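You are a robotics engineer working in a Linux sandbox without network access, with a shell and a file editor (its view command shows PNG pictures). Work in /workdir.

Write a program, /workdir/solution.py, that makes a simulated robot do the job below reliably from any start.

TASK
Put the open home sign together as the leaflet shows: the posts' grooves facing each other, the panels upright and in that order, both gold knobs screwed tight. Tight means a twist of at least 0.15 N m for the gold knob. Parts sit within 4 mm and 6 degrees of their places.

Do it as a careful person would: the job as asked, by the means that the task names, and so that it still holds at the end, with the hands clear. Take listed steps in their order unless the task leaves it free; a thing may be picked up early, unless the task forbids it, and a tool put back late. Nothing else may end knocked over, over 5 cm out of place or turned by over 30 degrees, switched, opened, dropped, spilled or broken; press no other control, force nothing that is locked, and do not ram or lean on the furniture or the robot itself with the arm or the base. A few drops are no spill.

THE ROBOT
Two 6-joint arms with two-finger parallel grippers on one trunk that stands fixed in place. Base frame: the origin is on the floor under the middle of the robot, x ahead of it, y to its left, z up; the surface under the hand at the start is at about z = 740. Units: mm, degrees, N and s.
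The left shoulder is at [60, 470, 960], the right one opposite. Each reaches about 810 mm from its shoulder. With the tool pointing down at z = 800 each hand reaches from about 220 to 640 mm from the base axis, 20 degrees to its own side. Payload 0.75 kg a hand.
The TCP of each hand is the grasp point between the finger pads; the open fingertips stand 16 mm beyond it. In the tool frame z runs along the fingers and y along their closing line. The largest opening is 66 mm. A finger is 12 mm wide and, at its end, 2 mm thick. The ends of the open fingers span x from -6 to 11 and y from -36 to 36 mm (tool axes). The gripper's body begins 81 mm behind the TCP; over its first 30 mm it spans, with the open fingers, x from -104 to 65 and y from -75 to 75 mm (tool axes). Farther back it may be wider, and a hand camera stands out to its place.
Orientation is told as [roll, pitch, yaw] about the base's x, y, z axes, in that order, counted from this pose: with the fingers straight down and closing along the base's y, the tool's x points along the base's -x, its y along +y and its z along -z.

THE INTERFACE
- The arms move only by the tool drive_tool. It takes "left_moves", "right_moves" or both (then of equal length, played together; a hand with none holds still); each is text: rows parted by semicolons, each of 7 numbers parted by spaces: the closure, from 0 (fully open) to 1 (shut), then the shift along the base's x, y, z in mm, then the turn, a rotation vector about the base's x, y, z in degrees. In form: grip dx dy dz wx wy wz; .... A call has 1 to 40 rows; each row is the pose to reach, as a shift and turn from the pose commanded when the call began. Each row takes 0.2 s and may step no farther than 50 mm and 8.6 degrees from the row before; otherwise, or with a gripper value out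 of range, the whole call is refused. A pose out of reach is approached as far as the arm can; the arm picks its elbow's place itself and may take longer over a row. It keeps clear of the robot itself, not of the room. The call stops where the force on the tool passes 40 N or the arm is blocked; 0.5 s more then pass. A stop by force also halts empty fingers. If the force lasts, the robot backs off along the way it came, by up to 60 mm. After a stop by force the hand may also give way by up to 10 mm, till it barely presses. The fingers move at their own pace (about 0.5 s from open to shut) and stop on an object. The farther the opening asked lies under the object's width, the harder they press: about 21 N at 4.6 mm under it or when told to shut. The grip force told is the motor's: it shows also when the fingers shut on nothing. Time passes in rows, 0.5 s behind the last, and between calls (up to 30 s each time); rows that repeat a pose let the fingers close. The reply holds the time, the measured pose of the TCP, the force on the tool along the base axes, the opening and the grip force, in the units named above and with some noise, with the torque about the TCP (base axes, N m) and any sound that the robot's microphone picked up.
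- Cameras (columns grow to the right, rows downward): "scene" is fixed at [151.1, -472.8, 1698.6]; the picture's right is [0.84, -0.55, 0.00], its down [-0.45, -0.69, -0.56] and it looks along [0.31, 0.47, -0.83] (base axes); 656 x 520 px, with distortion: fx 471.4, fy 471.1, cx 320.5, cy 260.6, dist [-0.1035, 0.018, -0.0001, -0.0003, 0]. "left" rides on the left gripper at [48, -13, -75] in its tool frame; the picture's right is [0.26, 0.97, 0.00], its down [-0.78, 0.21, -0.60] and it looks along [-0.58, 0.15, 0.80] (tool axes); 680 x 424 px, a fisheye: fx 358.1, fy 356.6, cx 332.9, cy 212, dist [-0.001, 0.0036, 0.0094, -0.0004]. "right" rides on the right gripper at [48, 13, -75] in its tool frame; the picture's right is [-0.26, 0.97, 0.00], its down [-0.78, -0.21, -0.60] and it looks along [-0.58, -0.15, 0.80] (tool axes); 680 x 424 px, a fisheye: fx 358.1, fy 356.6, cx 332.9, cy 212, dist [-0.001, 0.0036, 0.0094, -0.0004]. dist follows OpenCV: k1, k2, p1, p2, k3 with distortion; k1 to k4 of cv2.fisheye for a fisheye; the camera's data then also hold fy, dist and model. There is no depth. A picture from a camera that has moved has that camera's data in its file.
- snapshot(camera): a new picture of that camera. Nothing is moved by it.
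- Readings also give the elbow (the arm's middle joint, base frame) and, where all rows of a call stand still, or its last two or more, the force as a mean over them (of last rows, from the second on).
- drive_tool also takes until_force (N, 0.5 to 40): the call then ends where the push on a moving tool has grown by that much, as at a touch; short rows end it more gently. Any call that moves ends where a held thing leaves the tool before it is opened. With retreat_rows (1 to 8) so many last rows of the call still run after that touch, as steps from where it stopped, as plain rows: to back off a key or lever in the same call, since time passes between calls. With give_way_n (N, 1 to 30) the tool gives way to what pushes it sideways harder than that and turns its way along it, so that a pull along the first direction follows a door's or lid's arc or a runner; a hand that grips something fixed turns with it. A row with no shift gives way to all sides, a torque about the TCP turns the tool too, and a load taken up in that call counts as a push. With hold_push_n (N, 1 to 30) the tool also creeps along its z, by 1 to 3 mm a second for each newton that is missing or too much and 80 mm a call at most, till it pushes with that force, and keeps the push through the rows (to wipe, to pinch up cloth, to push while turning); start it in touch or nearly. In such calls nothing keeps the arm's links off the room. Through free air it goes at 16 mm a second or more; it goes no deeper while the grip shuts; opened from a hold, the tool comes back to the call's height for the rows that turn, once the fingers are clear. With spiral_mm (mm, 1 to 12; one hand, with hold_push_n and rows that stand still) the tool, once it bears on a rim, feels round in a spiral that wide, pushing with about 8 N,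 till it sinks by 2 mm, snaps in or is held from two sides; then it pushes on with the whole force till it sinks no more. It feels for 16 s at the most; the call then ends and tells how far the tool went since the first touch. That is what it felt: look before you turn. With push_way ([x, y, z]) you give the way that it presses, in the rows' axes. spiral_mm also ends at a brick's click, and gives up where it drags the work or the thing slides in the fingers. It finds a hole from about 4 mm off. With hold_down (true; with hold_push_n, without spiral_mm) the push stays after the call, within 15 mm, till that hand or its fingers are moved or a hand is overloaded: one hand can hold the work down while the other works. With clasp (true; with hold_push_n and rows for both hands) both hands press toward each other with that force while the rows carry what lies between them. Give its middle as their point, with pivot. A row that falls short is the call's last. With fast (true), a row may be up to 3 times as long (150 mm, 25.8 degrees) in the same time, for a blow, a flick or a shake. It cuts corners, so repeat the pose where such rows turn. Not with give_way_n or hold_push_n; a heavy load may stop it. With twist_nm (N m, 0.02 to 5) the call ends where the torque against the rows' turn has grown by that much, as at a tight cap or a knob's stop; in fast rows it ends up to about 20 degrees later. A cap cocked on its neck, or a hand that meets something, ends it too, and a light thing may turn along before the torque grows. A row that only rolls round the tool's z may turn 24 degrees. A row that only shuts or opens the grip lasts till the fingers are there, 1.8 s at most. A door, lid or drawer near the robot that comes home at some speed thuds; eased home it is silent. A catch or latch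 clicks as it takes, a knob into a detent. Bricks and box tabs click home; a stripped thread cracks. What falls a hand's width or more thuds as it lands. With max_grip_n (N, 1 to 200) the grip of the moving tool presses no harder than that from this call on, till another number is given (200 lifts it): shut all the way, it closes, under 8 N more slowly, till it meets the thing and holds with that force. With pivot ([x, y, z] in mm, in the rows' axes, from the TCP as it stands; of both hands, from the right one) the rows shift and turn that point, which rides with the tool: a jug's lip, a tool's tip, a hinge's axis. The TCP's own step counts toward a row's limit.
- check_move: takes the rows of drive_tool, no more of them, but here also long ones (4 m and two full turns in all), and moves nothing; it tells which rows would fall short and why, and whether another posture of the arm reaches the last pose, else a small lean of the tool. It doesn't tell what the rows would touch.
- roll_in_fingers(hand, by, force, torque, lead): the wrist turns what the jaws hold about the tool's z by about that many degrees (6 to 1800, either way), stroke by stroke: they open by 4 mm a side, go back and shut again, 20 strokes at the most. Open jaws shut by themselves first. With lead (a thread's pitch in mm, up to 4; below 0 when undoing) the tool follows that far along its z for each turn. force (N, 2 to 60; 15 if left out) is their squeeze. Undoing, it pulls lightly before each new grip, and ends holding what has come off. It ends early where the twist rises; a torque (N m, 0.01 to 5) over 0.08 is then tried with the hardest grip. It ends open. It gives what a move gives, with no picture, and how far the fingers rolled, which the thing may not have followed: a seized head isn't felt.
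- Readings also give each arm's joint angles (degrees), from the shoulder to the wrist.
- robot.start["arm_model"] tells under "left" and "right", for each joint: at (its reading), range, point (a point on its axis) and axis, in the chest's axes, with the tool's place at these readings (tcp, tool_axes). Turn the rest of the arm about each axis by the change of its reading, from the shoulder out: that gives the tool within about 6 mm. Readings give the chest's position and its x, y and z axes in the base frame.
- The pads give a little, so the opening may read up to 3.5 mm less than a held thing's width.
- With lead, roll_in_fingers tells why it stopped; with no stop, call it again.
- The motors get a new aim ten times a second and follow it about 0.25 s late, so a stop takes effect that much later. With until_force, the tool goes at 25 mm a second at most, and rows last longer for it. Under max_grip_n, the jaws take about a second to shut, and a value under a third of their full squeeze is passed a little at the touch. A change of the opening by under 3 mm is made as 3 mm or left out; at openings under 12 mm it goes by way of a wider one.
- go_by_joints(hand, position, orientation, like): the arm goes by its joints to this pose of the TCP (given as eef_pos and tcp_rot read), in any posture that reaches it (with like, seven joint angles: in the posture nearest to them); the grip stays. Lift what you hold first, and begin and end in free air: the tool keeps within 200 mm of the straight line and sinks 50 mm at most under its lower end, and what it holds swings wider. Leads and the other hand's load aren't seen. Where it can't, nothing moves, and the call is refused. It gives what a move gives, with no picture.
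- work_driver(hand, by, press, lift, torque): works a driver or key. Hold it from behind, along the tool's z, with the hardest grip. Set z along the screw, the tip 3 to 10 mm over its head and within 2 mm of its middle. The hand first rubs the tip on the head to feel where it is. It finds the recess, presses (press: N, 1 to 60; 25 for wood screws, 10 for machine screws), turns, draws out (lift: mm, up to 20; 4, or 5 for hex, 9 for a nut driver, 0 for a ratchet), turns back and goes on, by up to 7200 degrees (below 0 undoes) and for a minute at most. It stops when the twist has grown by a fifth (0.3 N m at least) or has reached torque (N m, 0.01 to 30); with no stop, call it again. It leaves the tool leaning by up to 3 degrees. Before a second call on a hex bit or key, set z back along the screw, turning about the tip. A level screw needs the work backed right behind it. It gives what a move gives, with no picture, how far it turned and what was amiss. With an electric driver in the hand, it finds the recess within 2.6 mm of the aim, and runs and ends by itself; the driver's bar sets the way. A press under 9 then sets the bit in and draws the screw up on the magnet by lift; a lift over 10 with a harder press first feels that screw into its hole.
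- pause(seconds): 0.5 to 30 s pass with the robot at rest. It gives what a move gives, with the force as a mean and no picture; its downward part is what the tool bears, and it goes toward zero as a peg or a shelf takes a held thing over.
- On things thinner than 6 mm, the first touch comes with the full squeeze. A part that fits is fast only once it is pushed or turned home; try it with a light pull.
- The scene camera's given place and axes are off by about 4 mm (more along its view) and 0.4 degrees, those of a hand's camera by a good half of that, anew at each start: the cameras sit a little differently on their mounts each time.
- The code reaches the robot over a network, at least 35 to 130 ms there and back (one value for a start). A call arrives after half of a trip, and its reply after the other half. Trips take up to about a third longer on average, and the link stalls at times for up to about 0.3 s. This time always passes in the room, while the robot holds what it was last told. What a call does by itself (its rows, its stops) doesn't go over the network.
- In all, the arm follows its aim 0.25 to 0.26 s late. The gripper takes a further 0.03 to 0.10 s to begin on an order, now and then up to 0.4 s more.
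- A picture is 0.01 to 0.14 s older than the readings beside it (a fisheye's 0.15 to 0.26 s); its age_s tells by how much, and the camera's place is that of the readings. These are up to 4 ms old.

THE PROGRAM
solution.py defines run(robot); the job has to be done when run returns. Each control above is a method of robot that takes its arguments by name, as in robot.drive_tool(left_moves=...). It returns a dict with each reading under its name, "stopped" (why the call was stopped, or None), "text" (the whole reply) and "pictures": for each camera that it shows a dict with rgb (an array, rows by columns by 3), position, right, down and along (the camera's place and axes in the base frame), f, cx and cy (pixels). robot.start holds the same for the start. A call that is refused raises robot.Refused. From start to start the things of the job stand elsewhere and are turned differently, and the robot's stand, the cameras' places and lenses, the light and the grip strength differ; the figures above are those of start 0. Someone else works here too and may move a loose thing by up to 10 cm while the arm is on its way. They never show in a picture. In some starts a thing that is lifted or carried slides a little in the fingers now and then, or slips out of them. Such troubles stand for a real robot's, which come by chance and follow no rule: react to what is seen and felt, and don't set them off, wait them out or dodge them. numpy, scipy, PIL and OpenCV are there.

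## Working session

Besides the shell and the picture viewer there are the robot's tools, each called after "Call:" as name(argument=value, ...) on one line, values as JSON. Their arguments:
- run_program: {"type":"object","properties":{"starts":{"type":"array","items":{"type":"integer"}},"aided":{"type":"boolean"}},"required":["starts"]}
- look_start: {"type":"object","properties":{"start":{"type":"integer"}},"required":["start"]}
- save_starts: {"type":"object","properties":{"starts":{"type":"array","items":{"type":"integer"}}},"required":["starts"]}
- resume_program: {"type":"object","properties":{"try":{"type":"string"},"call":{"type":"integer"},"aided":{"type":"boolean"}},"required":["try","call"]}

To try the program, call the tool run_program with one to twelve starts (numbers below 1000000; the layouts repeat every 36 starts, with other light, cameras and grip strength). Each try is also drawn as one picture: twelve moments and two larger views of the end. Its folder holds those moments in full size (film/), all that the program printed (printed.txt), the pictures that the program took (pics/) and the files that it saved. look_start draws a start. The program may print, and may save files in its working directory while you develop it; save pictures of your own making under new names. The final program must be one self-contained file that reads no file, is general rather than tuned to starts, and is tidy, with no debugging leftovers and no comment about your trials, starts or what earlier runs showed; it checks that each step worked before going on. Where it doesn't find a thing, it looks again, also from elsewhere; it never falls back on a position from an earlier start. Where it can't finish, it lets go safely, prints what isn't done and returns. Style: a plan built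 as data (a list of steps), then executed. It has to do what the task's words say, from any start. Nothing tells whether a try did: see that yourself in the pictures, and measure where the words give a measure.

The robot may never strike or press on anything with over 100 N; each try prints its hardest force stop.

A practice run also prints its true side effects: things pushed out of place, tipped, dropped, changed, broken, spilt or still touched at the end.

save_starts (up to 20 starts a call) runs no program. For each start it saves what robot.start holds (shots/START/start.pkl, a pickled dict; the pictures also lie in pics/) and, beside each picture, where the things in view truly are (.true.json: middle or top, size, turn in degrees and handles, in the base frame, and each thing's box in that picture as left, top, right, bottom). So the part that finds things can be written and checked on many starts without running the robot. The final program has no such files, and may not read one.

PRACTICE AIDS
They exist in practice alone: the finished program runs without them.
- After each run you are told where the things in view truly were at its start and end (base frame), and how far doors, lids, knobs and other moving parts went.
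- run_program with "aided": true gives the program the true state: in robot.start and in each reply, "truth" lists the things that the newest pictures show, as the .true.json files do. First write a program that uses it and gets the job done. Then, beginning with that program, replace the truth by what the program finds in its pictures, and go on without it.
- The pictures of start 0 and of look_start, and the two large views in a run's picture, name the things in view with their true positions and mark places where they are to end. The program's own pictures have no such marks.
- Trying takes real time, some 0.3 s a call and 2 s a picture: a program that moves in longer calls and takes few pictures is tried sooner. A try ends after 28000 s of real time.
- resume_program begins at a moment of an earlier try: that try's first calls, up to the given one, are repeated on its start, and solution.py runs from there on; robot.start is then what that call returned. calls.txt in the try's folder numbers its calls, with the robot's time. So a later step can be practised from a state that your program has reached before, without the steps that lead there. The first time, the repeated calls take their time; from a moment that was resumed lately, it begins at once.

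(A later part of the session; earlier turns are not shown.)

```bash
cd /workdir; cat src/a_base.py src/b_shapes.py src/c_kin.py src/d_belief.py
```

```text
"""Assembles the open home sign: foot, two posts, three panels, top rail, two knobs.

Units are mm, radians and N. A pose is a 4 x 4 matrix in the base frame. The arms' readings are
off by some degrees, so one filter estimates the parts' poses together with the arms' and the
cameras' errors by fitting models of the parts to the pictures. Every fine move is aimed by it.
"""
import heapq
import itertools
from collections import namedtuple

import cv2
import numpy as np
from scipy import ndimage
from scipy.spatial import ConvexHull
from scipy.spatial.transform import Rotation

DEG = np.pi / 180
UP = np.array([0.0, 0.0, 1.0])
SIDES = ("left", "right")


class Trouble(Exception):
    """A step did not work out."""


# ---------------------------------------------------------------- poses

def turn(vector):
    return Rotation.from_rotvec(vector).as_matrix()


def turn_vector(matrix):
    return Rotation.from_matrix(matrix).as_rotvec()


def about_y(angle):
    c, s = np.cos(angle), np.sin(angle)
    return np.array([[c, 0.0, s], [0.0, 1.0, 0.0], [-s, 0.0, c]])


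def about_z(angle):
    c, s = np.cos(angle), np.sin(angle)
    return np.array([[c, -s, 0.0], [s, c, 0.0], [0.0, 0.0, 1.0]])


def frame(place=(0, 0, 0), axes=None):
    pose = np.eye(4)
    pose[:3, 3] = place
    if axes is not None:
        pose[:3, :3] = axes
    return pose


def flat(x, y, z, yaw=0.0):
    return frame((x, y, z), about_z(yaw))


def inverse(pose):
    return frame(-pose[:3, :3].T @ pose[:3, 3], pose[:3, :3].T)


def carry(pose, points):
    return np.asarray(points, float) @ pose[:3, :3].T + pose[:3, 3]


def shifted(pose, by):
    return frame(by) @ pose


def raised(pose, height):
    return shifted(pose, UP * height)


def yaw_of(pose):
    return np.arctan2(pose[1, 0], pose[0, 0])


def lean_of(pose):
    return np.arccos(np.clip(pose[2, 2], -1, 1))


def wrap(angle, period=2 * np.pi):
    return (angle + period / 2) % period - period / 2


def gap(start, goal):
    """Shift and turn that lead from one pose to the other, along the base axes."""
    return np.r_[goal[:3, 3] - start[:3, 3], turn_vector(goal[:3, :3] @ start[:3, :3].T)]


def moved(pose, step):
    return frame(pose[:3, 3] + step[:3], turn(step[3:]) @ pose[:3, :3])


def size(vector):
    return float(np.linalg.norm(vector))


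def unit(vectors):
    return vectors / (np.linalg.norm(vectors, axis=-1, keepdims=True) + 1e-12)


def adjoint(pose):
    """Maps a small motion in the pose's own axes to a twist about the base's origin."""
    out = np.zeros((6, 6))
    out[:3, :3] = out[3:, 3:] = pose[:3, :3]
    out[:3, 3:] = np.cross(pose[:3, 3], pose[:3, :3].T).T
    return out


# ---------------------------------------------------------------- shapes of the parts

TABLE, WHITE, DARK, WOOD, GOLD, RED, BLUE, BRASS, STEEL, ROBOT, PAPER, ROOM, DARK_TOP, WOOD_TOP = range(14)

TABLE_Z = 740.0
FOOT_SIZE = (270.0, 100.0, 24.0)
SOCKET_X = 100.0
SOCKET_FLOOR = 6.0
POST_WIDTH, POST_HEIGHT, STUD_TOP = 20.0, 155.0, 175.0
BLOCK_HOLE_Y, BLOCK_FLOOR = 40.0, 6.0
SLOT_FLOOR = 8.0
BLOCK_SIZE, STAND_SIZE = (70.0, 160.0, 28.0), (120.0, 170.0, 19.0)
PANEL_LENGTH, PANEL_THICKNESS = 189.0, 5.0
PANELS = {"white panel": (WHITE, 32.0, -60.0), "blue panel": (BLUE, 68.0, 60.0),
          "red panel": (RED, 36.0, 0.0)}
RAIL_SIZE = (244.0, 26.0, 12.0)
KNOB_RADIUS, KNOB_HEIGHT = 12.5, 29.0
LEAFLET_WIDTH, LEAFLET_HEIGHT, LEAFLET_LEAN, LEAFLET_DEPTH = 420.0, 265.0, 141.0, 193.0


class Solid:
    """A convex piece of a shape, with its faces and the edges that a picture can show."""

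    def __init__(self, points, paint, outlined=True):
        self.points = np.array(points, float)
        self.paint = paint
        hull = ConvexHull(self.points)
        self.planes = np.unique(hull.equations.round(5), axis=0)
        self.middle = (self.points.min(0) + self.points.max(0)) / 2
        self.radius = np.linalg.norm(self.points - self.middle, axis=1).max()
        self.edges = []
        for face, others in enumerate(hull.neighbors if outlined else []):
            for other in others[others > face]:
                normals = hull.equations[[face, other], :3]
                if normals[0] @ normals[1] < 0.9999:
                    ends = np.intersect1d(hull.simplices[face], hull.simplices[other])
                    self.edges.append(np.vstack([self.points[ends], normals]))
        self.edges = np.reshape(self.edges, (-1, 4, 3))

    def hits(self, origin, rays):
        """Distance along each ray to the solid (inf for a miss) and the normal there."""
        depth, normal = np.full(len(rays), np.inf), np.zeros((len(rays), 3))
        to = self.middle - origin
        near = np.flatnonzero(to @ to - (rays @ to) ** 2 < self.radius ** 2)
        slope = rays[near] @ self.planes[:, :3].T + 1e-12
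        reach = -(self.planes[:, :3] @ origin + self.planes[:, 3]) / slope
        entries = np.where(slope < 0, reach, -np.inf)
        entry = entries.max(1)
        hit = (entry > 0) & (entry < np.where(slope > 0, reach, np.inf).min(1))
        depth[near[hit]] = entry[hit]
        normal[near[hit]] = self.planes[entries[hit].argmax(1), :3]
        return depth, normal

    def distance(self, points):
        """A lower bound of the points' distance from the solid, below 0 inside it."""
        return (points @ self.planes[:, :3].T + self.planes[:, 3]).max(-1)


def box(xs, ys, zs, paint, outlined=True):
    return Solid(list(itertools.product(xs, ys, zs)), paint, outlined)


def slab(length, width, height, paint):
    return box((-length / 2, length / 2), (-width / 2, width / 2), (0, height), paint)


def lathe(profile, paint, x=0.0, sides=20, outlined=True):
    """A round solid from (radius, height) pairs."""
    angles = np.arange(sides) * 2 * np.pi / sides
    return Solid([(x + r * np.cos(a), r * np.sin(a), z) for r, z in profile for a in angles],
                 paint, outlined)


def foot_shape():
    top = FOOT_SIZE[2]
    solids = [slab(*FOOT_SIZE, DARK)]
    for x in (-SOCKET_X, SOCKET_X):
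        solids.append(box((x - 16.4, x + 16.4), (-16.4, 16.4), (top - 1, top + 0.05), GOLD))
        solids.append(box((x - 11, x + 11), (-11, 11), (top - 1, top + 0.1), DARK, False))
    return solids


def post_shape():
    return [slab(POST_WIDTH, POST_WIDTH, POST_HEIGHT, WHITE),
            box((9, 10.05), (-3.5, 3.5), (0, POST_HEIGHT + 0.05), STEEL, False),
            lathe([(3, POST_HEIGHT), (3, STUD_TOP)], STEEL, sides=10, outlined=False)]


def rail_shape():
    top = RAIL_SIZE[2]
    holes = [lathe([(3.6, top - 1), (3.6, top + 0.05)], STEEL, x, 12) for x in (-SOCKET_X, SOCKET_X)]
    return [slab(*RAIL_SIZE, WHITE)] + holes


def knob_shape():
    ball = [(11.5 * np.cos(a), KNOB_HEIGHT - 11.5 + 11.5 * np.sin(a)) for a in np.arange(-30, 90, 19) * DEG]
    return [lathe([(KNOB_RADIUS, 0), (KNOB_RADIUS, 13)], BRASS), lathe(ball, BRASS)]


def leaflet_shape():
    profile = [(0, 0), (LEAFLET_LEAN, LEAFLET_HEIGHT), (LEAFLET_DEPTH, 0)]
    return [Solid([(x * LEAFLET_WIDTH / 2, y, z) for x in (-1, 1) for y, z in profile], PAPER, False)]


def hull_of(solids):
    """The box around some solids."""
    points = np.vstack([solid.points for solid in solids])
    return box(*zip(points.min(0), points.max(0)), ROBOT, False)


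def skin(solids, spacing):
    """Points all over the solids' surfaces."""
    points = []
    for solid in solids:
        for corners in solid.points[ConvexHull(solid.points).simplices]:
            count = int(np.linalg.norm(corners - np.roll(corners, 1, 0), axis=1).max() / spacing * 2) + 1
            shares = np.array([(i, j, count - i - j) for i in range(count + 1) for j in range(count + 1 - i)])
            points.append(shares @ corners / count)
    points = np.vstack([solid.points for solid in solids] + points)
    return points[np.unique(np.round(points / spacing), axis=0, return_index=True)[1]]


SHAPES = {
    "foot": foot_shape(),
    "post": post_shape(),
    "rail": rail_shape(),
    "knob": knob_shape(),
    "block": [slab(*BLOCK_SIZE, WOOD)],
    "stand": [slab(*STAND_SIZE, WOOD)],
    "leaflet": leaflet_shape(),
    **{name: [slab(PANEL_LENGTH, PANEL_THICKNESS, height, paint)]
       for name, (paint, height, _) in PANELS.items()},
}
HULLS = {kind: solids[0] if kind == "leaflet" else hull_of(solids) for kind, solids in SHAPES.items()}
SKINS = {kind: skin([hull], 10) for kind, hull in HULLS.items() if kind != "leaflet"}

FULL_OPENING = 66.0
PAD = np.array([5.0, 0.0, 7.0])
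FINGER_ENDS = np.array([(-1.0, 0.0, 15.5), (11.0, 0.0, 16.0)])
FINGER = [
    [(12, 0, 14), (12, 1.8, 14), (2, 0, 13), (2, 1.8, 13), (23, 5.5, -41), (23, 23, -37),
     (-26, 5.5, -45), (-26, 23, -45), (19, 17, -16), (-15, 17, -20)],
    [(x, y, z) for x, z in [(22, -40), (28, -44), (30, -51), (28, -58), (22, -62), (21, -85),
                            (-22, -85), (-30, -52), (-25, -42)] for y in (6.5, 26.5)],
]
FINGERS = {sign: [Solid(np.multiply(part, (1, sign, 1)), ROBOT, False) for part in FINGER] for sign in (1, -1)}
FINGER_SKINS = {sign: skin(solids, 12) for sign, solids in FINGERS.items()}
HAND = [box((-24, 24), (-77, 77), (-104, -78), ROBOT, False),
        box((-42, 30), (-34, 34), (-235, -100), ROBOT, False),
        box((-108, -40), (-28, 28), (-142, -98), ROBOT, False),
        box((24, 65), (-26, 26), (-100, -72), ROBOT, False)]
UPPER_ARM = [box((-85, 45), (-50, 50), (-40, 345), ROBOT, False)]
FOREARM = [box((-32, 32), (-45, 45), (-30, 330), ROBOT, False)]
DECK = box((-300, 180), (-610, 610), (780, 835), ROBOT, False)
ARM_SKINS = skin(UPPER_ARM, 45), skin(FOREARM, 20), skin(HAND, 15)


# ---------------------------------------------------------------- arm geometry

TOOL_DOWN = np.diag([-1.0, 1.0, -1.0])


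def pose_from_reading(reply, side):
    axes = Rotation.from_euler("xyz", reply[side + "_tcp_rot"], degrees=True).as_matrix()
    return frame(reply[side + "_eef_pos"], axes @ TOOL_DOWN)


class Linkage:
    """Kinematics of one arm: heading, shoulder, elbow, forearm roll, wrist pitch, tool roll."""

    LOW = np.array([-100, -90, 14, -140, 8, -168]) * DEG
    HIGH = np.array([100, 69, 160, 140, 121, 168]) * DEG

    def __init__(self, start, side):
        model = start["arm_model"][side]
        shoulder, elbow, wrist = (np.array(model["point"][k]) for k in (1, 3, 5))
        self.shoulder = shoulder + start["chest position"]
        self.upper, self.fore = size(elbow - shoulder), size(wrist - elbow)
        self.hand = size(model["tcp"] - wrist)
        outward = unit((wrist - shoulder) * (1, 1, 0))
        self.bend = np.arctan2((elbow - shoulder) @ outward, (elbow - shoulder)[2]) - model["at"][1] * DEG

    def links(self, q):
        """Frames of the upper arm, the forearm, the wrist and the tool; z runs along each."""
        upper = frame(self.shoulder, about_z(q[0]) @ about_y(q[1] + self.bend))
        fore = upper @ frame(UP * self.upper, about_y(q[2] - self.bend))
        wrist = fore @ frame(UP * self.fore, about_z(q[3]) @ about_y(q[4]))
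        return upper, fore, wrist, wrist @ frame(UP * self.hand, about_z(q[5]))

    def pose(self, q):
        return self.links(q)[3]

    def axes(self, q):
        """A point on each joint's axis, and these axes."""
        upper, fore, wrist, _ = (link[:3].T for link in self.links(q))
        return (np.array([upper[3], upper[3], fore[3], wrist[3], wrist[3], wrist[3]]),
                np.array([UP, upper[1], fore[1], fore[2], wrist[1], wrist[2]]))

    def span(self, poses):
        """Distance from the shoulder to the wrist."""
        return np.linalg.norm(poses[..., :3, 3] - poses[..., :3, 2] * self.hand - self.shoulder, axis=-1)

    def joints(self, poses):
        x, y, z = np.moveaxis(poses[..., :3, 3] - poses[..., :3, 2] * self.hand - self.shoulder, -1, 0)
        cosine = (x * x + y * y + z * z - self.upper ** 2 - self.fore ** 2) / (2 * self.upper * self.fore)
        heading, elbow = np.arctan2(y, x), np.arccos(np.clip(cosine, -1, 1))
        upper = np.arctan2(np.hypot(x, y), z) - np.arctan2(
            self.fore * np.sin(elbow), self.upper + self.fore * np.cos(elbow))
        ahead, left, up = np.moveaxis(poses[..., :3, :3], (-2, -1), (0, 1))
        out, aside = np.cos(heading) * ahead + np.sin(heading) * left, np.cos(heading) * left - np.sin(heading) * ahead
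        c, s = np.cos(upper + elbow), np.sin(upper + elbow)
        under, along = c * out - s * up, s * out + c * up
        return np.stack([heading, upper - self.bend, elbow + self.bend, np.arctan2(aside[2], under[2]),
                         np.arccos(np.clip(along[2], -1, 1)), np.arctan2(along[1], -along[0])], -1)

    def margin(self, q):
        """The angle by which the joints keep off their limits."""
        return np.minimum(q - self.LOW, self.HIGH - q).min(-1)

    def load(self, q, push=0.0):
        """Torque on each joint (N m) from the weight of the links beyond it, less what the tool presses down with."""
        points, lines = self.axes(q)
        weights = [((points[1] + points[2]) / 2, 8.0, 2), ((points[2] + points[3]) / 2, 9.0, 3),
                   (points[5] + lines[5] * 80, 8.0, 6), (points[5] + lines[5] * self.hand, -push, 6)]
        torque = np.zeros(6)
        for place, weight, joints in weights:
            lever = (place - points[:joints]) * weight / 1000
            torque[:joints] += lever[:, 0] * lines[:joints, 1] - lever[:, 1] * lines[:joints, 0]
        return torque


# ---------------------------------------------------------------- what is believed about the scene

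class Belief:
    """The joint covariance of all estimated poses and errors."""

    def __init__(self):
        self.cov = np.zeros((0, 0))
        self.nodes = []

    def add(self, node, spread):
        n = len(self.cov)
        self.cov = np.pad(self.cov, (0, len(spread)))
        self.cov[n:, n:] = np.diag(np.square(spread))
        self.nodes.append(node)
        return slice(n, n + len(spread))

    def widen(self, part, spread):
        self.cov[part, part] += np.diag(np.square(spread))

    def fade(self, part, kept, spread):
        """Keeps that share of what is known about the part, and fills up towards spread."""
        self.cov[part, :] *= kept
        self.cov[:, part] *= kept
        self.widen(part, spread * np.sqrt(1 - kept ** 2))

    def root(self):
        """A matrix whose product with its transpose is the covariance."""
        scale = np.sqrt(np.maximum(np.diag(self.cov), 0)) + 1e-9
        values, vectors = np.linalg.eigh(self.cov / np.outer(scale, scale))
        keep = values > 1e-9
        return scale[:, None] * vectors[:, keep] * np.sqrt(values[keep])

    def values(self):
        return [node.value.copy() for node in self.nodes]

    def restore(self, values, change=None):
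        for node, value in zip(self.nodes, values):
            node.value = value.copy()
            if change is not None:
                node.absorb(change[node.part])


class Numbers:
    """Some plain numbers that are estimated."""

    def __init__(self, belief, spread):
        self.value, self.part = np.zeros(len(spread)), belief.add(self, spread)

    def absorb(self, change):
        self.value = self.value + change


class Node:
    """A frame whose pose in its parent's frame is estimated."""

    def __init__(self, belief, parent, value, spread):
        self.belief, self.parent, self.value = belief, parent, value
        self.part = belief.add(self, spread)

    @property
    def pose(self):
        return self.value if self.parent is None else self.parent.pose @ self.value

    @property
    def place(self):
        return self.pose[:3, 3]

    def twists(self):
        """How the frame moves with each estimated quantity."""
        out = np.zeros((6, len(self.belief.cov))) if self.parent is None else self.parent.twists()
        out[:, self.part] += adjoint(self.pose)
        return out

    def absorb(self, change):
        self.value = self.value @ frame(change[:3], turn(change[3:]))

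    def hang_on(self, parent):
        """Lets the frame ride with another one from now on, where it is."""
        pose, twists = self.pose, self.twists()
        if parent is not None:
            twists = twists - parent.twists()
        change = np.eye(len(self.belief.cov))
        change[self.part] = np.linalg.solve(adjoint(pose), twists)
        self.belief.cov = change @ self.belief.cov @ change.T
        self.parent, self.value = parent, pose if parent is None else inverse(parent.pose) @ pose

    def put(self, parent, value, spread):
        self.parent, self.value = parent, value
        self.belief.fade(self.part, 0.0, spread)

    def loosen(self, spread, own=np.eye(4)):
        """Allows for a motion of unknown size, along the axes of a frame that rides with this one."""
        motion = adjoint(own) * spread
        self.belief.cov[self.part, self.part] += motion @ motion.T

    def slopes(self, other, points):
        """How these points of the frame move against the other frame with each estimated quantity."""
        twists = self.twists() - other.twists()
        return np.vstack([twists[:3] + np.cross(twists[3:].T, point).T for point in carry(self.pose, points)])

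    def expect(self, other, own, spread):
        """Takes in that the frame own, which rides with this one, lies in the other as far as spread is finite."""
        miss, known, cov = inverse(self.pose @ own) @ other.pose, np.isfinite(spread), self.belief.cov
        rows = np.linalg.solve(adjoint(self.pose @ own), self.twists() - other.twists())[known]
        gain = cov @ rows.T @ np.linalg.inv(rows @ cov @ rows.T + np.diag(np.square(spread[known])))
        self.belief.restore(self.belief.values(), gain @ np.r_[miss[:3, 3], turn_vector(miss[:3, :3])][known])
        self.belief.cov = cov - gain @ rows @ cov


def spread(shift, degrees):
    return np.r_[np.broadcast_to(shift, 3), np.broadcast_to(degrees, 3) * DEG].astype(float)


class Thing(Node):
    """A part, or something else on the table. Its parent is what holds it."""

    def __init__(self, belief, name, kind):
        super().__init__(belief, None, np.eye(4), np.zeros(6))
        self.name, self.kind, self.solids = name, kind, SHAPES[kind]
        self.hull = HULLS[kind]
        self.known = self.checked = self.seated = False
        self.home, self.faces = None, [quarter * np.pi / 2 for quarter in range(4)]

    def __repr__(self):
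        return self.name

    def jolt(self, share=1.0):
        """Allows for a slide in the fingers, a push along the table or a lift from the seat."""
        if isinstance(self.parent, Arm):
            self.loosen(spread((4, 0.3, 4), (0.7, 5, 0.7)) * share, inverse(self.value) @ frame(PAD))
        elif self.parent is None:
            self.loosen(spread((9, 9, 0), (0, 0, 0 if self.kind == "knob" else 5)) * share)
        else:
            self.loosen(spread((2, 2, 5), 2.5) * share)
```

```bash
cd /workdir; cat src/e_vision.py src/f_arm.py
```

```text
# ---------------------------------------------------------------- pictures

# Mean and deviation of log(green / red), log(blue / green) and log(green), counted from the table's.
PAINTS = {
    TABLE: [((0.0, 0.0, -0.05), (0.05, 0.04, 0.3)), ((-0.06, 0.0, -0.55), (0.05, 0.04, 0.3))],
    WHITE: [((-0.245, -0.005, 0.15), (0.045, 0.045, 0.27))],
    DARK: [((-0.235, 0.02, -1.1), (0.055, 0.055, 0.33))],
    WOOD: [((-0.42, -0.29, -0.25), (0.06, 0.07, 0.33))],
    GOLD: [((-0.42, -0.48, -0.15), (0.07, 0.14, 0.35))],
    RED: [((-1.0, -0.02, -0.9), (0.25, 0.08, 0.35))],
    BLUE: [((-0.12, 0.32, -1.0), (0.13, 0.1, 0.35))],
    BRASS: [((-0.17, -0.3, -0.4), (0.1, 0.11, 0.4))],
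}
ALIKE = {WOOD: (WOOD, GOLD), GOLD: (GOLD, WOOD, BRASS), BRASS: (BRASS, GOLD, WOOD), STEEL: (DARK,), ROBOT: (DARK,),
         PAPER: (WHITE,), DARK_TOP: (DARK, WHITE), WOOD_TOP: (WOOD, GOLD, BRASS, WHITE)}
# A top face may glare, which makes it look white.
GLARING = {DARK: DARK_TOP, WOOD: WOOD_TOP}
CONTRAST = np.array([[0.33, 0.34, 0.33], [-1.5, 1.5, 0.0], [0.0, -1.2, 1.2]], np.float32)


def sample(image, spots):
    """Bilinear values at an array of (column, row) spots, 0 outside the picture."""
    points = spots.reshape(-1, 2).astype(np.float32)
    count = len(points)
    points = np.pad(points, ((0, -count % 512 or 512 * (count == 0)), (0, 0))).reshape(-1, 512, 2)
    values = cv2.remap(image, points, None, cv2.INTER_LINEAR)
    return values.reshape((-1,) + image.shape[2:])[:count].reshape(spots.shape[:-1] + image.shape[2:])


class Camera(Node):
    def __init__(self, belief, name, data, parent, mount, doubt):
        super().__init__(belief, parent, mount, doubt)
        self.name, self.lens, self.size = name, data, np.array(data["rgb"].shape[1::-1])
        self.table_tone = np.array([0.24, 0.0, 5.0], np.float32)

    def project(self, points):
        x, y, z = np.moveaxis(carry(inverse(self.pose), points), -1, 0)
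        lens, k = self.lens, self.lens["dist"]
        if lens["model"] == "fisheye":
            radius = np.hypot(x, y) + 1e-9
            angle = np.arctan2(radius, z)
            a = np.minimum(angle, 1.3) ** 2
            scale = angle * (1 + a * (k[0] + a * (k[1] + a * (k[2] + a * k[3])))) / radius
            x, y = x * scale, y * scale
        else:
            x, y = x / np.maximum(z, 1), y / np.maximum(z, 1)
            a = np.minimum(x * x + y * y, 1.5)
            scale = 1 + a * (k[0] + a * (k[1] + a * k[4]))
            x, y = (x * scale + 2 * k[2] * x * y + k[3] * (a + 2 * x * x),
                    y * scale + 2 * k[3] * x * y + k[2] * (a + 2 * y * y))
        return np.stack([lens["f"] * x + lens["cx"], lens["fy"] * y + lens["cy"]], -1)

    def inside(self, spots, border):
        return ((spots > border) & (spots < self.size - 1 - border)).all(-1)

    def spots(self, points):
        """Spots of the points, and how these move with the points."""
        spots = self.project(points)
        return spots, np.stack([(self.project(points + 0.01 * axis) - spots) / 0.01 for axis in np.eye(3)], -1)


class Picture:
    """A picture, and for each paint how likely each pixel is to show it."""

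    def __init__(self, camera, rgb):
        self.camera, self.rgb = camera, rgb
        rgb = np.asarray(rgb, np.float32)
        logs = np.log(cv2.GaussianBlur(rgb, (0, 0), 0.7) + 8)
        tone = np.dstack([logs[..., 1] - logs[..., 0], logs[..., 2] - logs[..., 1], logs[..., 1]])
        teal = (tone[..., 0] > 0.13) & (tone[..., 0] < 0.6) & (np.abs(tone[..., 1]) < 0.16) & (tone[..., 2] > 4.1)
        if teal.mean() > 0.02:
            camera.table_tone = np.median(tone[teal], 0)
        tone -= camera.table_tone
        odds = np.zeros((len(PAINTS),) + rgb.shape[:2], np.float32)
        for paint, modes in PAINTS.items():
            for mean, deviation in modes:
                distance = np.square((tone - np.float32(mean)) / np.float32(deviation)).sum(2)
                odds[paint] += (1 + distance / 8) ** -5.5 / np.float32(np.prod(deviation) * len(modes))
        self.odds = odds / (odds.sum(0) + 0.3)
        self.contrast = cv2.GaussianBlur(rgb, (0, 0), 0.6) @ CONTRAST.T * np.exp(5 - camera.table_tone[2])
        self.maps = {}

    def chance(self, paint, blur=0):
        if (paint, blur) not in self.maps:
            plain = self.odds[list(ALIKE.get(paint, (paint,)))].sum(0)
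            self.maps[paint, blur] = cv2.GaussianBlur(plain, (0, 0), blur) if blur else plain
        return self.maps[paint, blur]


def camera_pose(data):
    axes = np.column_stack([data["right"], data["down"], data["along"]])
    return frame(data["position"], turn(turn_vector(axes)))


def cast(origin, rays, bodies):
    """Distance, paint, normal and owner of the first of the (owner, pose, solids) that each ray meets."""
    depth, normal = np.full(len(rays), np.inf), np.zeros((len(rays), 3))
    paint, owner = np.full(len(rays), ROOM), np.full(len(rays), None)
    for body, pose, solids in bodies:
        own_origin, own_rays = carry(inverse(pose), origin), rays @ pose[:3, :3]
        for solid in solids:
            reach, facing = solid.hits(own_origin, own_rays)
            nearer = reach < depth
            depth[nearer], paint[nearer], owner[nearer] = reach[nearer], solid.paint, body
            normal[nearer] = facing[nearer] @ pose[:3, :3].T
    return depth, paint, normal, owner


class Outline:
    """Points along the edges of some things that a camera should see, with the paints beside them."""

    SPACING = 4.0

    def __init__(self, camera, things, bodies):
        self.camera, self.things = camera, things
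        eye, focal = camera.place, camera.lens["f"]
        found = [self.edge_points(k, n, solid, thing.pose, eye, focal)
                 for k, thing in enumerate(things) for n, solid in enumerate(thing.solids) if len(solid.edges)]
        self.owner, self.own, self.local, self.along, self.outward, self.group = (np.concatenate(a) for a in zip(*found))
        points, along = self.points(), self.directions(self.along)
        rays, distance = unit(points - eye), np.linalg.norm(points - eye, axis=1)
        aside = unit(np.cross(rays, along))
        aside *= np.where((aside * self.directions(self.outward)).sum(1) < 0, -1, 1)[:, None]
        offsets = np.array([-0.05, -1.6, 1.6, 5.0, -5.0]) / focal
        fans = unit(rays + offsets[:, None, None] * aside)
        depth, paint, normal, _ = (a.reshape((len(offsets), -1) + a.shape[1:])
                                   for a in cast(eye, fans.reshape(-1, 3), bodies))
        crease = (paint[1] == paint[2]) & (paint[1] != BRASS) & ((normal[1] * normal[2]).sum(1) < 0.8)
        keep = camera.inside(camera.project(points), 5) & (np.abs(depth[0] - distance) < 1.2)
        keep &= (paint[1] == self.own) & (paint[0] == self.own) & (crease | (paint[1] != paint[2]))
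        keep &= ~((paint == ROBOT) & (depth < distance + 25)).any(0)
        keep &= ~(crease & np.isin(paint[3:], (STEEL, TABLE)).any(0) & (self.own == WHITE))
        keep &= (paint[2] != STEEL) & ~((paint[2] == ROBOT) & (self.own == DARK))
        keep &= ~((self.own == DARK) & (self.local[:, 2] < 0.5))
        keep &= ~((self.own == WHITE) & np.isin(paint[2:4], (PAPER, ROOM)).any(0))
        for plain, glaring in GLARING.items():
            self.own[(self.own == plain) & (normal[1, :, 2] > 0.9) & (paint[2] == TABLE)] = glaring
        self.crease, self.aside = crease, aside
        for name in ("owner", "own", "local", "along", "group", "crease", "aside"):
            setattr(self, name, getattr(self, name)[keep])

    def edge_points(self, owner, number, solid, pose, eye, focal):
        eye = carry(inverse(pose), eye)
        start, end, first, second = solid.edges.transpose(1, 0, 2)
        ray = unit((start + end) / 2 - eye)
        facing = np.array([(first * ray).sum(1), (second * ray).sum(1)]) < 0
        sharp = (first * second).sum(1) < 0.5
        shown = (facing[0] != facing[1]) | (sharp & facing[0])
        seen_length = np.linalg.norm(unit(end - eye) - unit(start - eye), axis=1) * focal * shown
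        ends = np.cumsum(seen_length)
        spacing = self.SPACING if ends[-1] > 200 else self.SPACING / 2
        marks = np.arange(spacing / 2, ends[-1], spacing)
        k = np.searchsorted(ends, marks)
        share = 1 - (ends[k] - marks) / seen_length[k]
        long_edge = seen_length[k] > 15
        clear = ~long_edge | (np.minimum(share, 1 - share) * seen_length[k] > 2.5)
        k, share, long_edge = k[clear], share[clear], long_edge[clear]
        outward = np.where((facing[0] & facing[1])[:, None], first - second, first + second)
        side = (np.arctan2(outward[k, 1], outward[k, 0]) // (np.pi / 2)).astype(int) + 990
        return (np.full(len(k), owner), np.full(len(k), solid.paint), start[k] + share[:, None] * (end - start)[k],
                unit(end - start)[k], outward[k], (owner * 10 + number) * 1000 + np.where(long_edge, k, side))

    def poses(self):
        return np.array([thing.pose for thing in self.things])[self.owner]

    def directions(self, local):
        return np.einsum("nij,nj->ni", self.poses()[:, :3, :3], local)

    def points(self):
        return self.directions(self.local) + self.poses()[:, :3, 3]

    def linearise(self):
        """Spots, outward normals, pixels per mm, and the spots' motion with each estimated quantity."""
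        points = self.points()
        spots, slopes = self.camera.spots(points)
        along = unit(np.einsum("nij,nj->ni", slopes, self.directions(self.along)))
        normals = along[:, ::-1] * (1, -1)
        normals *= np.sign(np.einsum("ni,nij,nj->n", normals, slopes, self.aside))[:, None]
        lever = np.concatenate([slopes, np.cross(points[:, None], slopes)], 2)
        camera = self.camera.twists()
        motion = np.zeros((len(points), 2, camera.shape[1]))
        for k, thing in enumerate(self.things):
            motion[self.owner == k] = lever[self.owner == k] @ (thing.twists() - camera)
        return spots, normals, np.linalg.norm(slopes, axis=2).mean(1), motion

    def weights(self, scale):
        """Inverse variance of each point's offset; the points of one edge share a part of their error."""
        _, group, members = np.unique(self.group, return_inverse=True, return_counts=True)
        shared = (0.25 ** 2 + (0.15 * scale) ** 2) * np.where(self.crease | (self.own == BRASS), 3, 1)
        return 1 / (0.4 ** 2 + members[group] / 2 * shared)

    def information(self, root):
        """What a picture of the outline would tell, in units of root."""
        _, normals, scale, motion = self.linearise()
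        rows = np.einsum("ni,nij->nj", normals, motion) @ root
        return rows.T @ (rows * (self.weights(scale) * np.where(self.crease, 0.2, 0.7))[:, None])

    def search(self, picture, root, random):
        """The guess, in units of root, that lays the outline best on the borders of its paints."""
        spots, normals, _, motion = self.linearise()
        border = np.flatnonzero(~self.crease & (self.own != STEEL))
        border = border[::len(border) // 350 + 1]
        if len(border) < 8:
            return np.zeros(root.shape[1])
        spots, normals, paints = spots[border], normals[border], self.own[border]
        motion = (motion[border] @ root).reshape(-1, root.shape[1])
        extent, basis = np.linalg.eigh(motion.T @ motion / len(border))
        count = int(np.clip((extent > 0.25).sum(), 1, 10))
        basis = basis[:, -count:]
        ways = (motion @ basis).T
        mean, cov = np.zeros(count), np.eye(count) * 1.5
        for _ in range(8):
            width = np.sqrt(np.trace(ways.T[::7] @ cov @ ways[:, ::7]) / len(ways.T[::7]))
            if width < 0.7:
                break
            blur = 6 if width > 14 else 3 if width > 4 else 1.5
            guesses = np.vstack([mean, random.multivariate_normal(mean, cov, 1500 if width > 8 else 400)])
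            there = spots + (guesses @ ways).reshape(len(guesses), -1, 2)
            score = -0.15 * np.square(guesses).sum(1)
            for paint in np.unique(paints):
                mine, chance = paints == paint, picture.chance(paint, blur)
                step = normals[mine] * blur
                inner, outer = there[:, mine] - step, there[:, mine] + step
                score += ((sample(chance, inner) - sample(chance, outer)) * self.camera.inside(outer, 0)).sum(1)
            best = guesses[np.argsort(-score)[:25]]
            mean, cov = best[:8].mean(0), np.cov(best.T).reshape(count, count) * 0.8 + cov * 0.08
        return basis @ mean

    def measure(self, picture, spots, normals, width):
        """Offset along the normals of the edge that suits each point best, and how clear it is."""
        reach = np.ceil(min(2.5 * width.max(), 14) + 3)
        steps = np.arange(-reach, reach + 0.1, 0.5)
        lines = spots[:, None] + steps[None, :, None] * normals[:, None]
        along = normals[:, None, ::-1] * (1, -1)
        profile = sum(sample(picture.contrast, lines + along * k) for k in (-1.3, 0, 1.3)) / 3
        strength = np.zeros(lines.shape[:2])
        strength[:, 1:-1] = np.linalg.norm(profile[:, 2:] - profile[:, :-2], axis=2)
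        suits = np.ones(lines.shape[:2])
        for paint in np.unique(self.own):
            mine = self.own == paint
            chance = sample(picture.chance(paint), lines[mine])
            inner, outer = np.roll(chance, 3, 1), np.roll(chance, -4, 1)
            if paint == STEEL:
                rising = np.gradient(profile[mine, :, 0], axis=1) > 0
                suits[mine] = np.where(rising, 1.0, 0.01)
            else:
                suits[mine] = (0.03 + inner) * (0.08 + np.where(self.crease[mine, None], outer, 1 - outer))
        peak = (strength >= np.roll(strength, 1, 1)) & (strength > np.roll(strength, -1, 1)) & (strength > 2.2)
        peak &= self.camera.inside(lines, 1.5) & (np.abs(steps) < reach - 2)
        clarity = np.minimum(strength / 9, 1) * np.minimum(suits * 2, 1) * peak
        score = clarity * strength ** 0.3 * np.exp(-0.5 * (steps / width[:, None]) ** 2)
        k = np.clip(score.argmax(1), 1, len(steps) - 2)
        rows = np.arange(len(k))
        before, here, after = strength[rows, k - 1], strength[rows, k], strength[rows, k + 1]
        fine = np.clip(0.5 * (before - after) / (before - 2 * here + after - 1e-6), -0.5, 0.5)
        return steps[k] + 0.5 * fine, clarity[rows, k]


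Match = namedtuple("Match", "points share")


def match(belief, picture, things, bodies, random):
    """Fits the belief to a picture. Gives the new covariance and how well each thing's outline agrees."""
    start, root = belief.values(), belief.root()
    outline = Outline(picture.camera, things, bodies())
    if len(outline.own) < 6:
        return belief.cov, {thing: Match(0, 0.0) for thing in things}
    guess = outline.search(picture, root, random)
    information = np.eye(len(guess))
    for round_, limit in enumerate([4.0, 3.0, 2.2, 1.6, 1.2, 1.0, 1.0]):
        belief.restore(start, root @ guess)
        if round_ in (0, 2, 5):
            outline = Outline(picture.camera, things, bodies())
            if len(outline.own) < 6:
                return belief.cov, {thing: Match(0, 0.0) for thing in things}
        spots, normals, scale, motion = outline.linearise()
        rows = np.einsum("ni,nij->nj", normals, motion) @ root
        width = np.minimum(np.sqrt(np.square(rows).sum(1) + 1 + (0.3 * scale) ** 2), limit * (1 + 0.2 * scale))
        offset, clarity = outline.measure(picture, spots, normals, width)
        weight = clarity * outline.weights(scale)
        step = np.zeros(len(guess))
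        for _ in range(4):
            miss = (offset - rows @ step) / width
            trust = weight / (1 + (miss / 0.9) ** 2) ** 2
            information = np.eye(len(guess)) + rows.T @ (rows * trust[:, None])
            step = np.linalg.solve(information, rows.T @ (trust * offset) - guess)
        guess = guess + step
    belief.restore(start, root @ guess)
    outline.miss, outline.clarity = offset - rows @ step, clarity
    picture.outline = outline
    agrees = (np.abs(outline.miss) < 1.0 + 0.35 * scale) & (clarity > 0.25)
    result = {}
    for k, thing in enumerate(things):
        mine = (outline.owner == k) & ~outline.crease
        result[thing] = Match(int(mine.sum()), float(agrees[mine].mean()) if mine.any() else 0.0)
    return root @ np.linalg.solve(information, root.T), result


# ---------------------------------------------------------------- moving an arm

class Arm(Node):
    """An arm. As a node it is the tool's true pose: the readings, corrected by their estimated errors.

    The joints rest off their command by their sag and by friction against the way they came.
    Moves allow for both, and what is left over corrects the arm's idea of its own command.
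    """

    PLAY = spread(0.35, 0.06)
    SAG = np.array([0, 0.145, 0.11, 0, 0, 0]) * DEG
    FRICTION = np.array([0.125, 0.25, 0.3, 0.15, 0.19, 0.12]) * DEG
    FRICTION_BY_LOAD = np.array([0, 0.065, 0, 0, 0, 0]) * DEG
    USUAL_LOAD = np.array([0, 6.5, 3.4, 0, 0, 0])
    STRETCH, SLACK = 599.0, -4.5

    def __init__(self, cell, side):
        belief, start = cell.belief, cell.robot.start
        super().__init__(belief, None, np.eye(4), self.PLAY)
        self.cell, self.side, self.link = cell, side, Linkage(start, side)
        self.base = Node(belief, None, frame(self.link.shoulder), spread(2.5, 0.22))
        self.offsets = Numbers(belief, np.array([1.3, 0.7, 1.0, 3.0, 1.5, 3.5]) * DEG)
        self.flex = Numbers(belief, np.array([0, 0.05, 0.25, 0.5, 0.5, 0]) * DEG)
        reading, picture = pose_from_reading(start, side), start["pictures"][side]
        self.camera = Camera(belief, side, picture, self, inverse(reading) @ camera_pose(picture),
                             spread((1.9, 1.9, 3.2), 0.25))
        self.q = self.link.joints(reading)
        self.opening = start[side + "_gripper_width"]
        self.closure = 1 - min(self.opening / FULL_OPENING, 1)
        self.held, self.reserved, self.twist = None, [], 0.0
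        self.lose_command()

    def __repr__(self):
        return self.side + " arm"

    @property
    def other(self):
        return self.cell.arms[SIDES[self.side == "left"]]

    def errors(self, q):
        return self.offsets.value + self.flex.value * (self.link.load(q) - self.USUAL_LOAD)

    def links(self, q):
        """True frames of the upper arm, the forearm and the tool at these readings."""
        stand = self.base.value @ frame(-self.link.shoulder)
        upper, fore, _, tool = self.link.links(q + self.errors(q))
        return stand @ upper, stand @ fore, stand @ tool @ self.value

    @property
    def pose(self):
        return self.links(self.q)[2]

    def twists(self):
        points, lines = self.link.axes(self.q + self.errors(self.q))
        joints = np.vstack([np.cross(points, lines).T, lines.T])
        out = self.base.twists()
        out[:, self.offsets.part] = joints
        out[:, self.flex.part] = joints * (self.link.load(self.q) - self.USUAL_LOAD)
        out[:, self.part] = adjoint(self.pose)
        return out

    def unbent(self, poses):
        return frame(self.link.shoulder) @ inverse(self.base.value) @ poses @ inverse(self.value)

    def joints(self, pose):
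        """The readings at which the tool truly has this pose."""
        q = self.link.joints(self.unbent(pose))
        return q - self.errors(q - self.offsets.value)

    def spare(self, poses):
        """How far inside the arm's reach the poses lie, in mm; a degree of a joint counts as four."""
        poses = self.unbent(poses)
        return np.minimum(self.STRETCH - self.link.span(poses),
                          self.link.margin(self.link.joints(poses) - self.offsets.value) * 4 / DEG)

    def reaches(self, poses, spare=0.0):
        return self.spare(poses) > spare

    def bodies(self, q=None):
        upper, fore, tool = self.links(self.q if q is None else q)
        return [(self, upper, UPPER_ARM), (self, fore, FOREARM), (self, tool, HAND)] + [
            (self, tool @ frame((0, sign * self.opening / 2, 0)), FINGERS[sign]) for sign in (1, -1)]

    def read(self, reply):
        q = self.link.joints(pose_from_reading(reply, self.side))
        kept = np.exp(-np.abs(q - self.q) @ (500, 500, 400, 200, 200, 100) / 300)
        self.value = moved(np.eye(4), gap(np.eye(4), self.value) * kept)
        self.belief.fade(self.part, kept, self.PLAY)
        self.loosen(spread(0.02, 0.01))
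        self.q, self.opening = q, reply[self.side + "_gripper_width"]
        self.twist = -self.link.pose(q)[:3, 2] @ reply[self.side + "_torque"]

    def lag(self, q, way, push=0.0):
        load = self.link.load(q, push)
        return way * (self.FRICTION + self.FRICTION_BY_LOAD * np.abs(load)) - self.SAG * load

    def lose_command(self):
        self.command = self.q + self.lag(self.q, 0)
        self.command_doubt = np.full(6, 30.0)

    def drive(self, commands, **options):
        """Plays joint commands as rows of drive_tool. True if the twist that was asked for ended them."""
        first = gap(self.link.pose(self.command), self.link.pose(commands[0]))
        commands = [*np.linspace(self.command, commands[0], int(size(first / spread(25, 6))) + 2)[1:-1], *commands]
        while commands:
            origin, rows = self.link.pose(self.command), []
            for command in commands[:40]:
                step = gap(origin, self.link.pose(command)) / spread(1, 1)
                if size(step[3:]) > 150:
                    break
                rows.append(" ".join(f"{number:.4f}" for number in (self.closure, *step)))
            reply = self.cell.call("drive_tool", **{self.side + "_moves": ";".join(rows)}, **options)
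            self.command, commands = commands[len(rows) - 1], commands[len(rows):]
            stop = reply["stopped"] or ("out of reach" if "out of reach" in reply["text"] else "")
            if stop:
                self.lose_command()
                if "torque grew" in stop:
                    self.command = self.q
                    return True
                raise Trouble(f"the {self} stopped: {stop}")
        return False

    def spaced(self, path, pace):
        """Joint rows along a path, about pace mm apart, starting and ending gently."""
        path = np.vstack([np.linspace(a, b, 9)[:-1] for a, b in zip(path, path[1:])] + [path[-1]])
        poses = [self.link.pose(q) for q in path]
        steps = [gap(a, b) for a, b in zip(poses, poses[1:])]
        along = np.cumsum([0] + [max(size(step[:3]) / pace, size(step[3:]) / (min(pace / 5, 6) * DEG), 1e-6)
                                 for step in steps])
        count = int(np.ceil(along[-1])) + 2
        marks = np.cumsum(np.minimum(np.minimum(np.arange(count) + 1, count - np.arange(count)), 2.5))
        return np.array([np.interp(marks / marks[-1] * along[-1], along, column) for column in path.T]).T

    def follow(self, path, pace=36.0, free=True):
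        """Goes along joint readings. In free air, where it ends up tells where the command lies."""
        way, turned_at, commands = np.zeros(6), self.q, []
        for q in self.spaced([self.q, *path], pace):
            moving = np.abs(q - turned_at) > 0.04 * DEG
            way, turned_at = np.where(moving, np.sign(q - turned_at), way), np.where(moving, q, turned_at)
            commands.append(q + self.lag(q, way))
        goal = path[-1]
        self.drive(commands + [commands[-1]] * 2 + [goal + self.lag(goal, 0)] * free)
        if free:
            gain = np.abs(way) * self.command_doubt / (self.command_doubt + 1)
            self.command = self.command + gain * (self.q - goal)
            self.command_doubt = self.command_doubt * (1 - gain) + 0.1

    def line(self, goal):
        """Joint readings along the straight way to a pose."""
        start = self.pose
        step = gap(start, goal)
        count = int(max(size(step[:3]) / 12, size(step[3:]) / (4 * DEG))) + 1
        return [self.joints(moved(start, step * k / count)) for k in range(1, count + 1)]

    def slide(self, goal, pace=12.0, free=True):
        if not self.reaches(goal, self.SLACK - 0.5):
            raise Trouble(f"the {self} can't reach that far")
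        self.follow(self.line(goal), pace, free)

    def miss(self, goal, points, upward=0.3):
        """How far these points of the tool lie from where the goal has them; of the height, only that share counts."""
        return np.linalg.norm((carry(goal, points) - carry(self.pose, points)) * (1, 1, upward), axis=1).max()

    def aim(self, goal, points=(PAD,), tolerance=0.8, upward=0.3):
        """Corrects till the points are in place. The joints move in small jerks, so it may take some goes."""
        for attempt in range(12):
            if self.miss(goal, points, upward) < tolerance * (1 + attempt / 10):
                return
            self.slide(goal, 6.0)

    def roll(self, angle, step, **options):
        """Turns the last joint alone. True if the twist ended it; the arm's weight then rests on the work."""
        angles = np.linspace(self.command[5], angle, int(abs(angle - self.command[5]) / step) + 2)[1:]
        return self.drive([np.r_[self.command[:5], angle] for angle in angles], **options)

    def relax(self, push=0.0):
        """Sets the command to what holds the arm where it is, pressing down with so many N and no more."""
        self.drive([self.q + self.lag(self.q, 0, push)] * 2)

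    def release(self, opening):
        """Opens the fingers while a push fades, so that the tool neither drops nor pulls the part up."""
        self.closure = 1 - opening / FULL_OPENING
        self.drive(np.linspace(self.command, self.q + self.lag(self.q, 0), 4)[1:])

    def grip(self, opening):
        self.closure = 1 - opening / FULL_OPENING
        self.drive([self.command] * 3)
```

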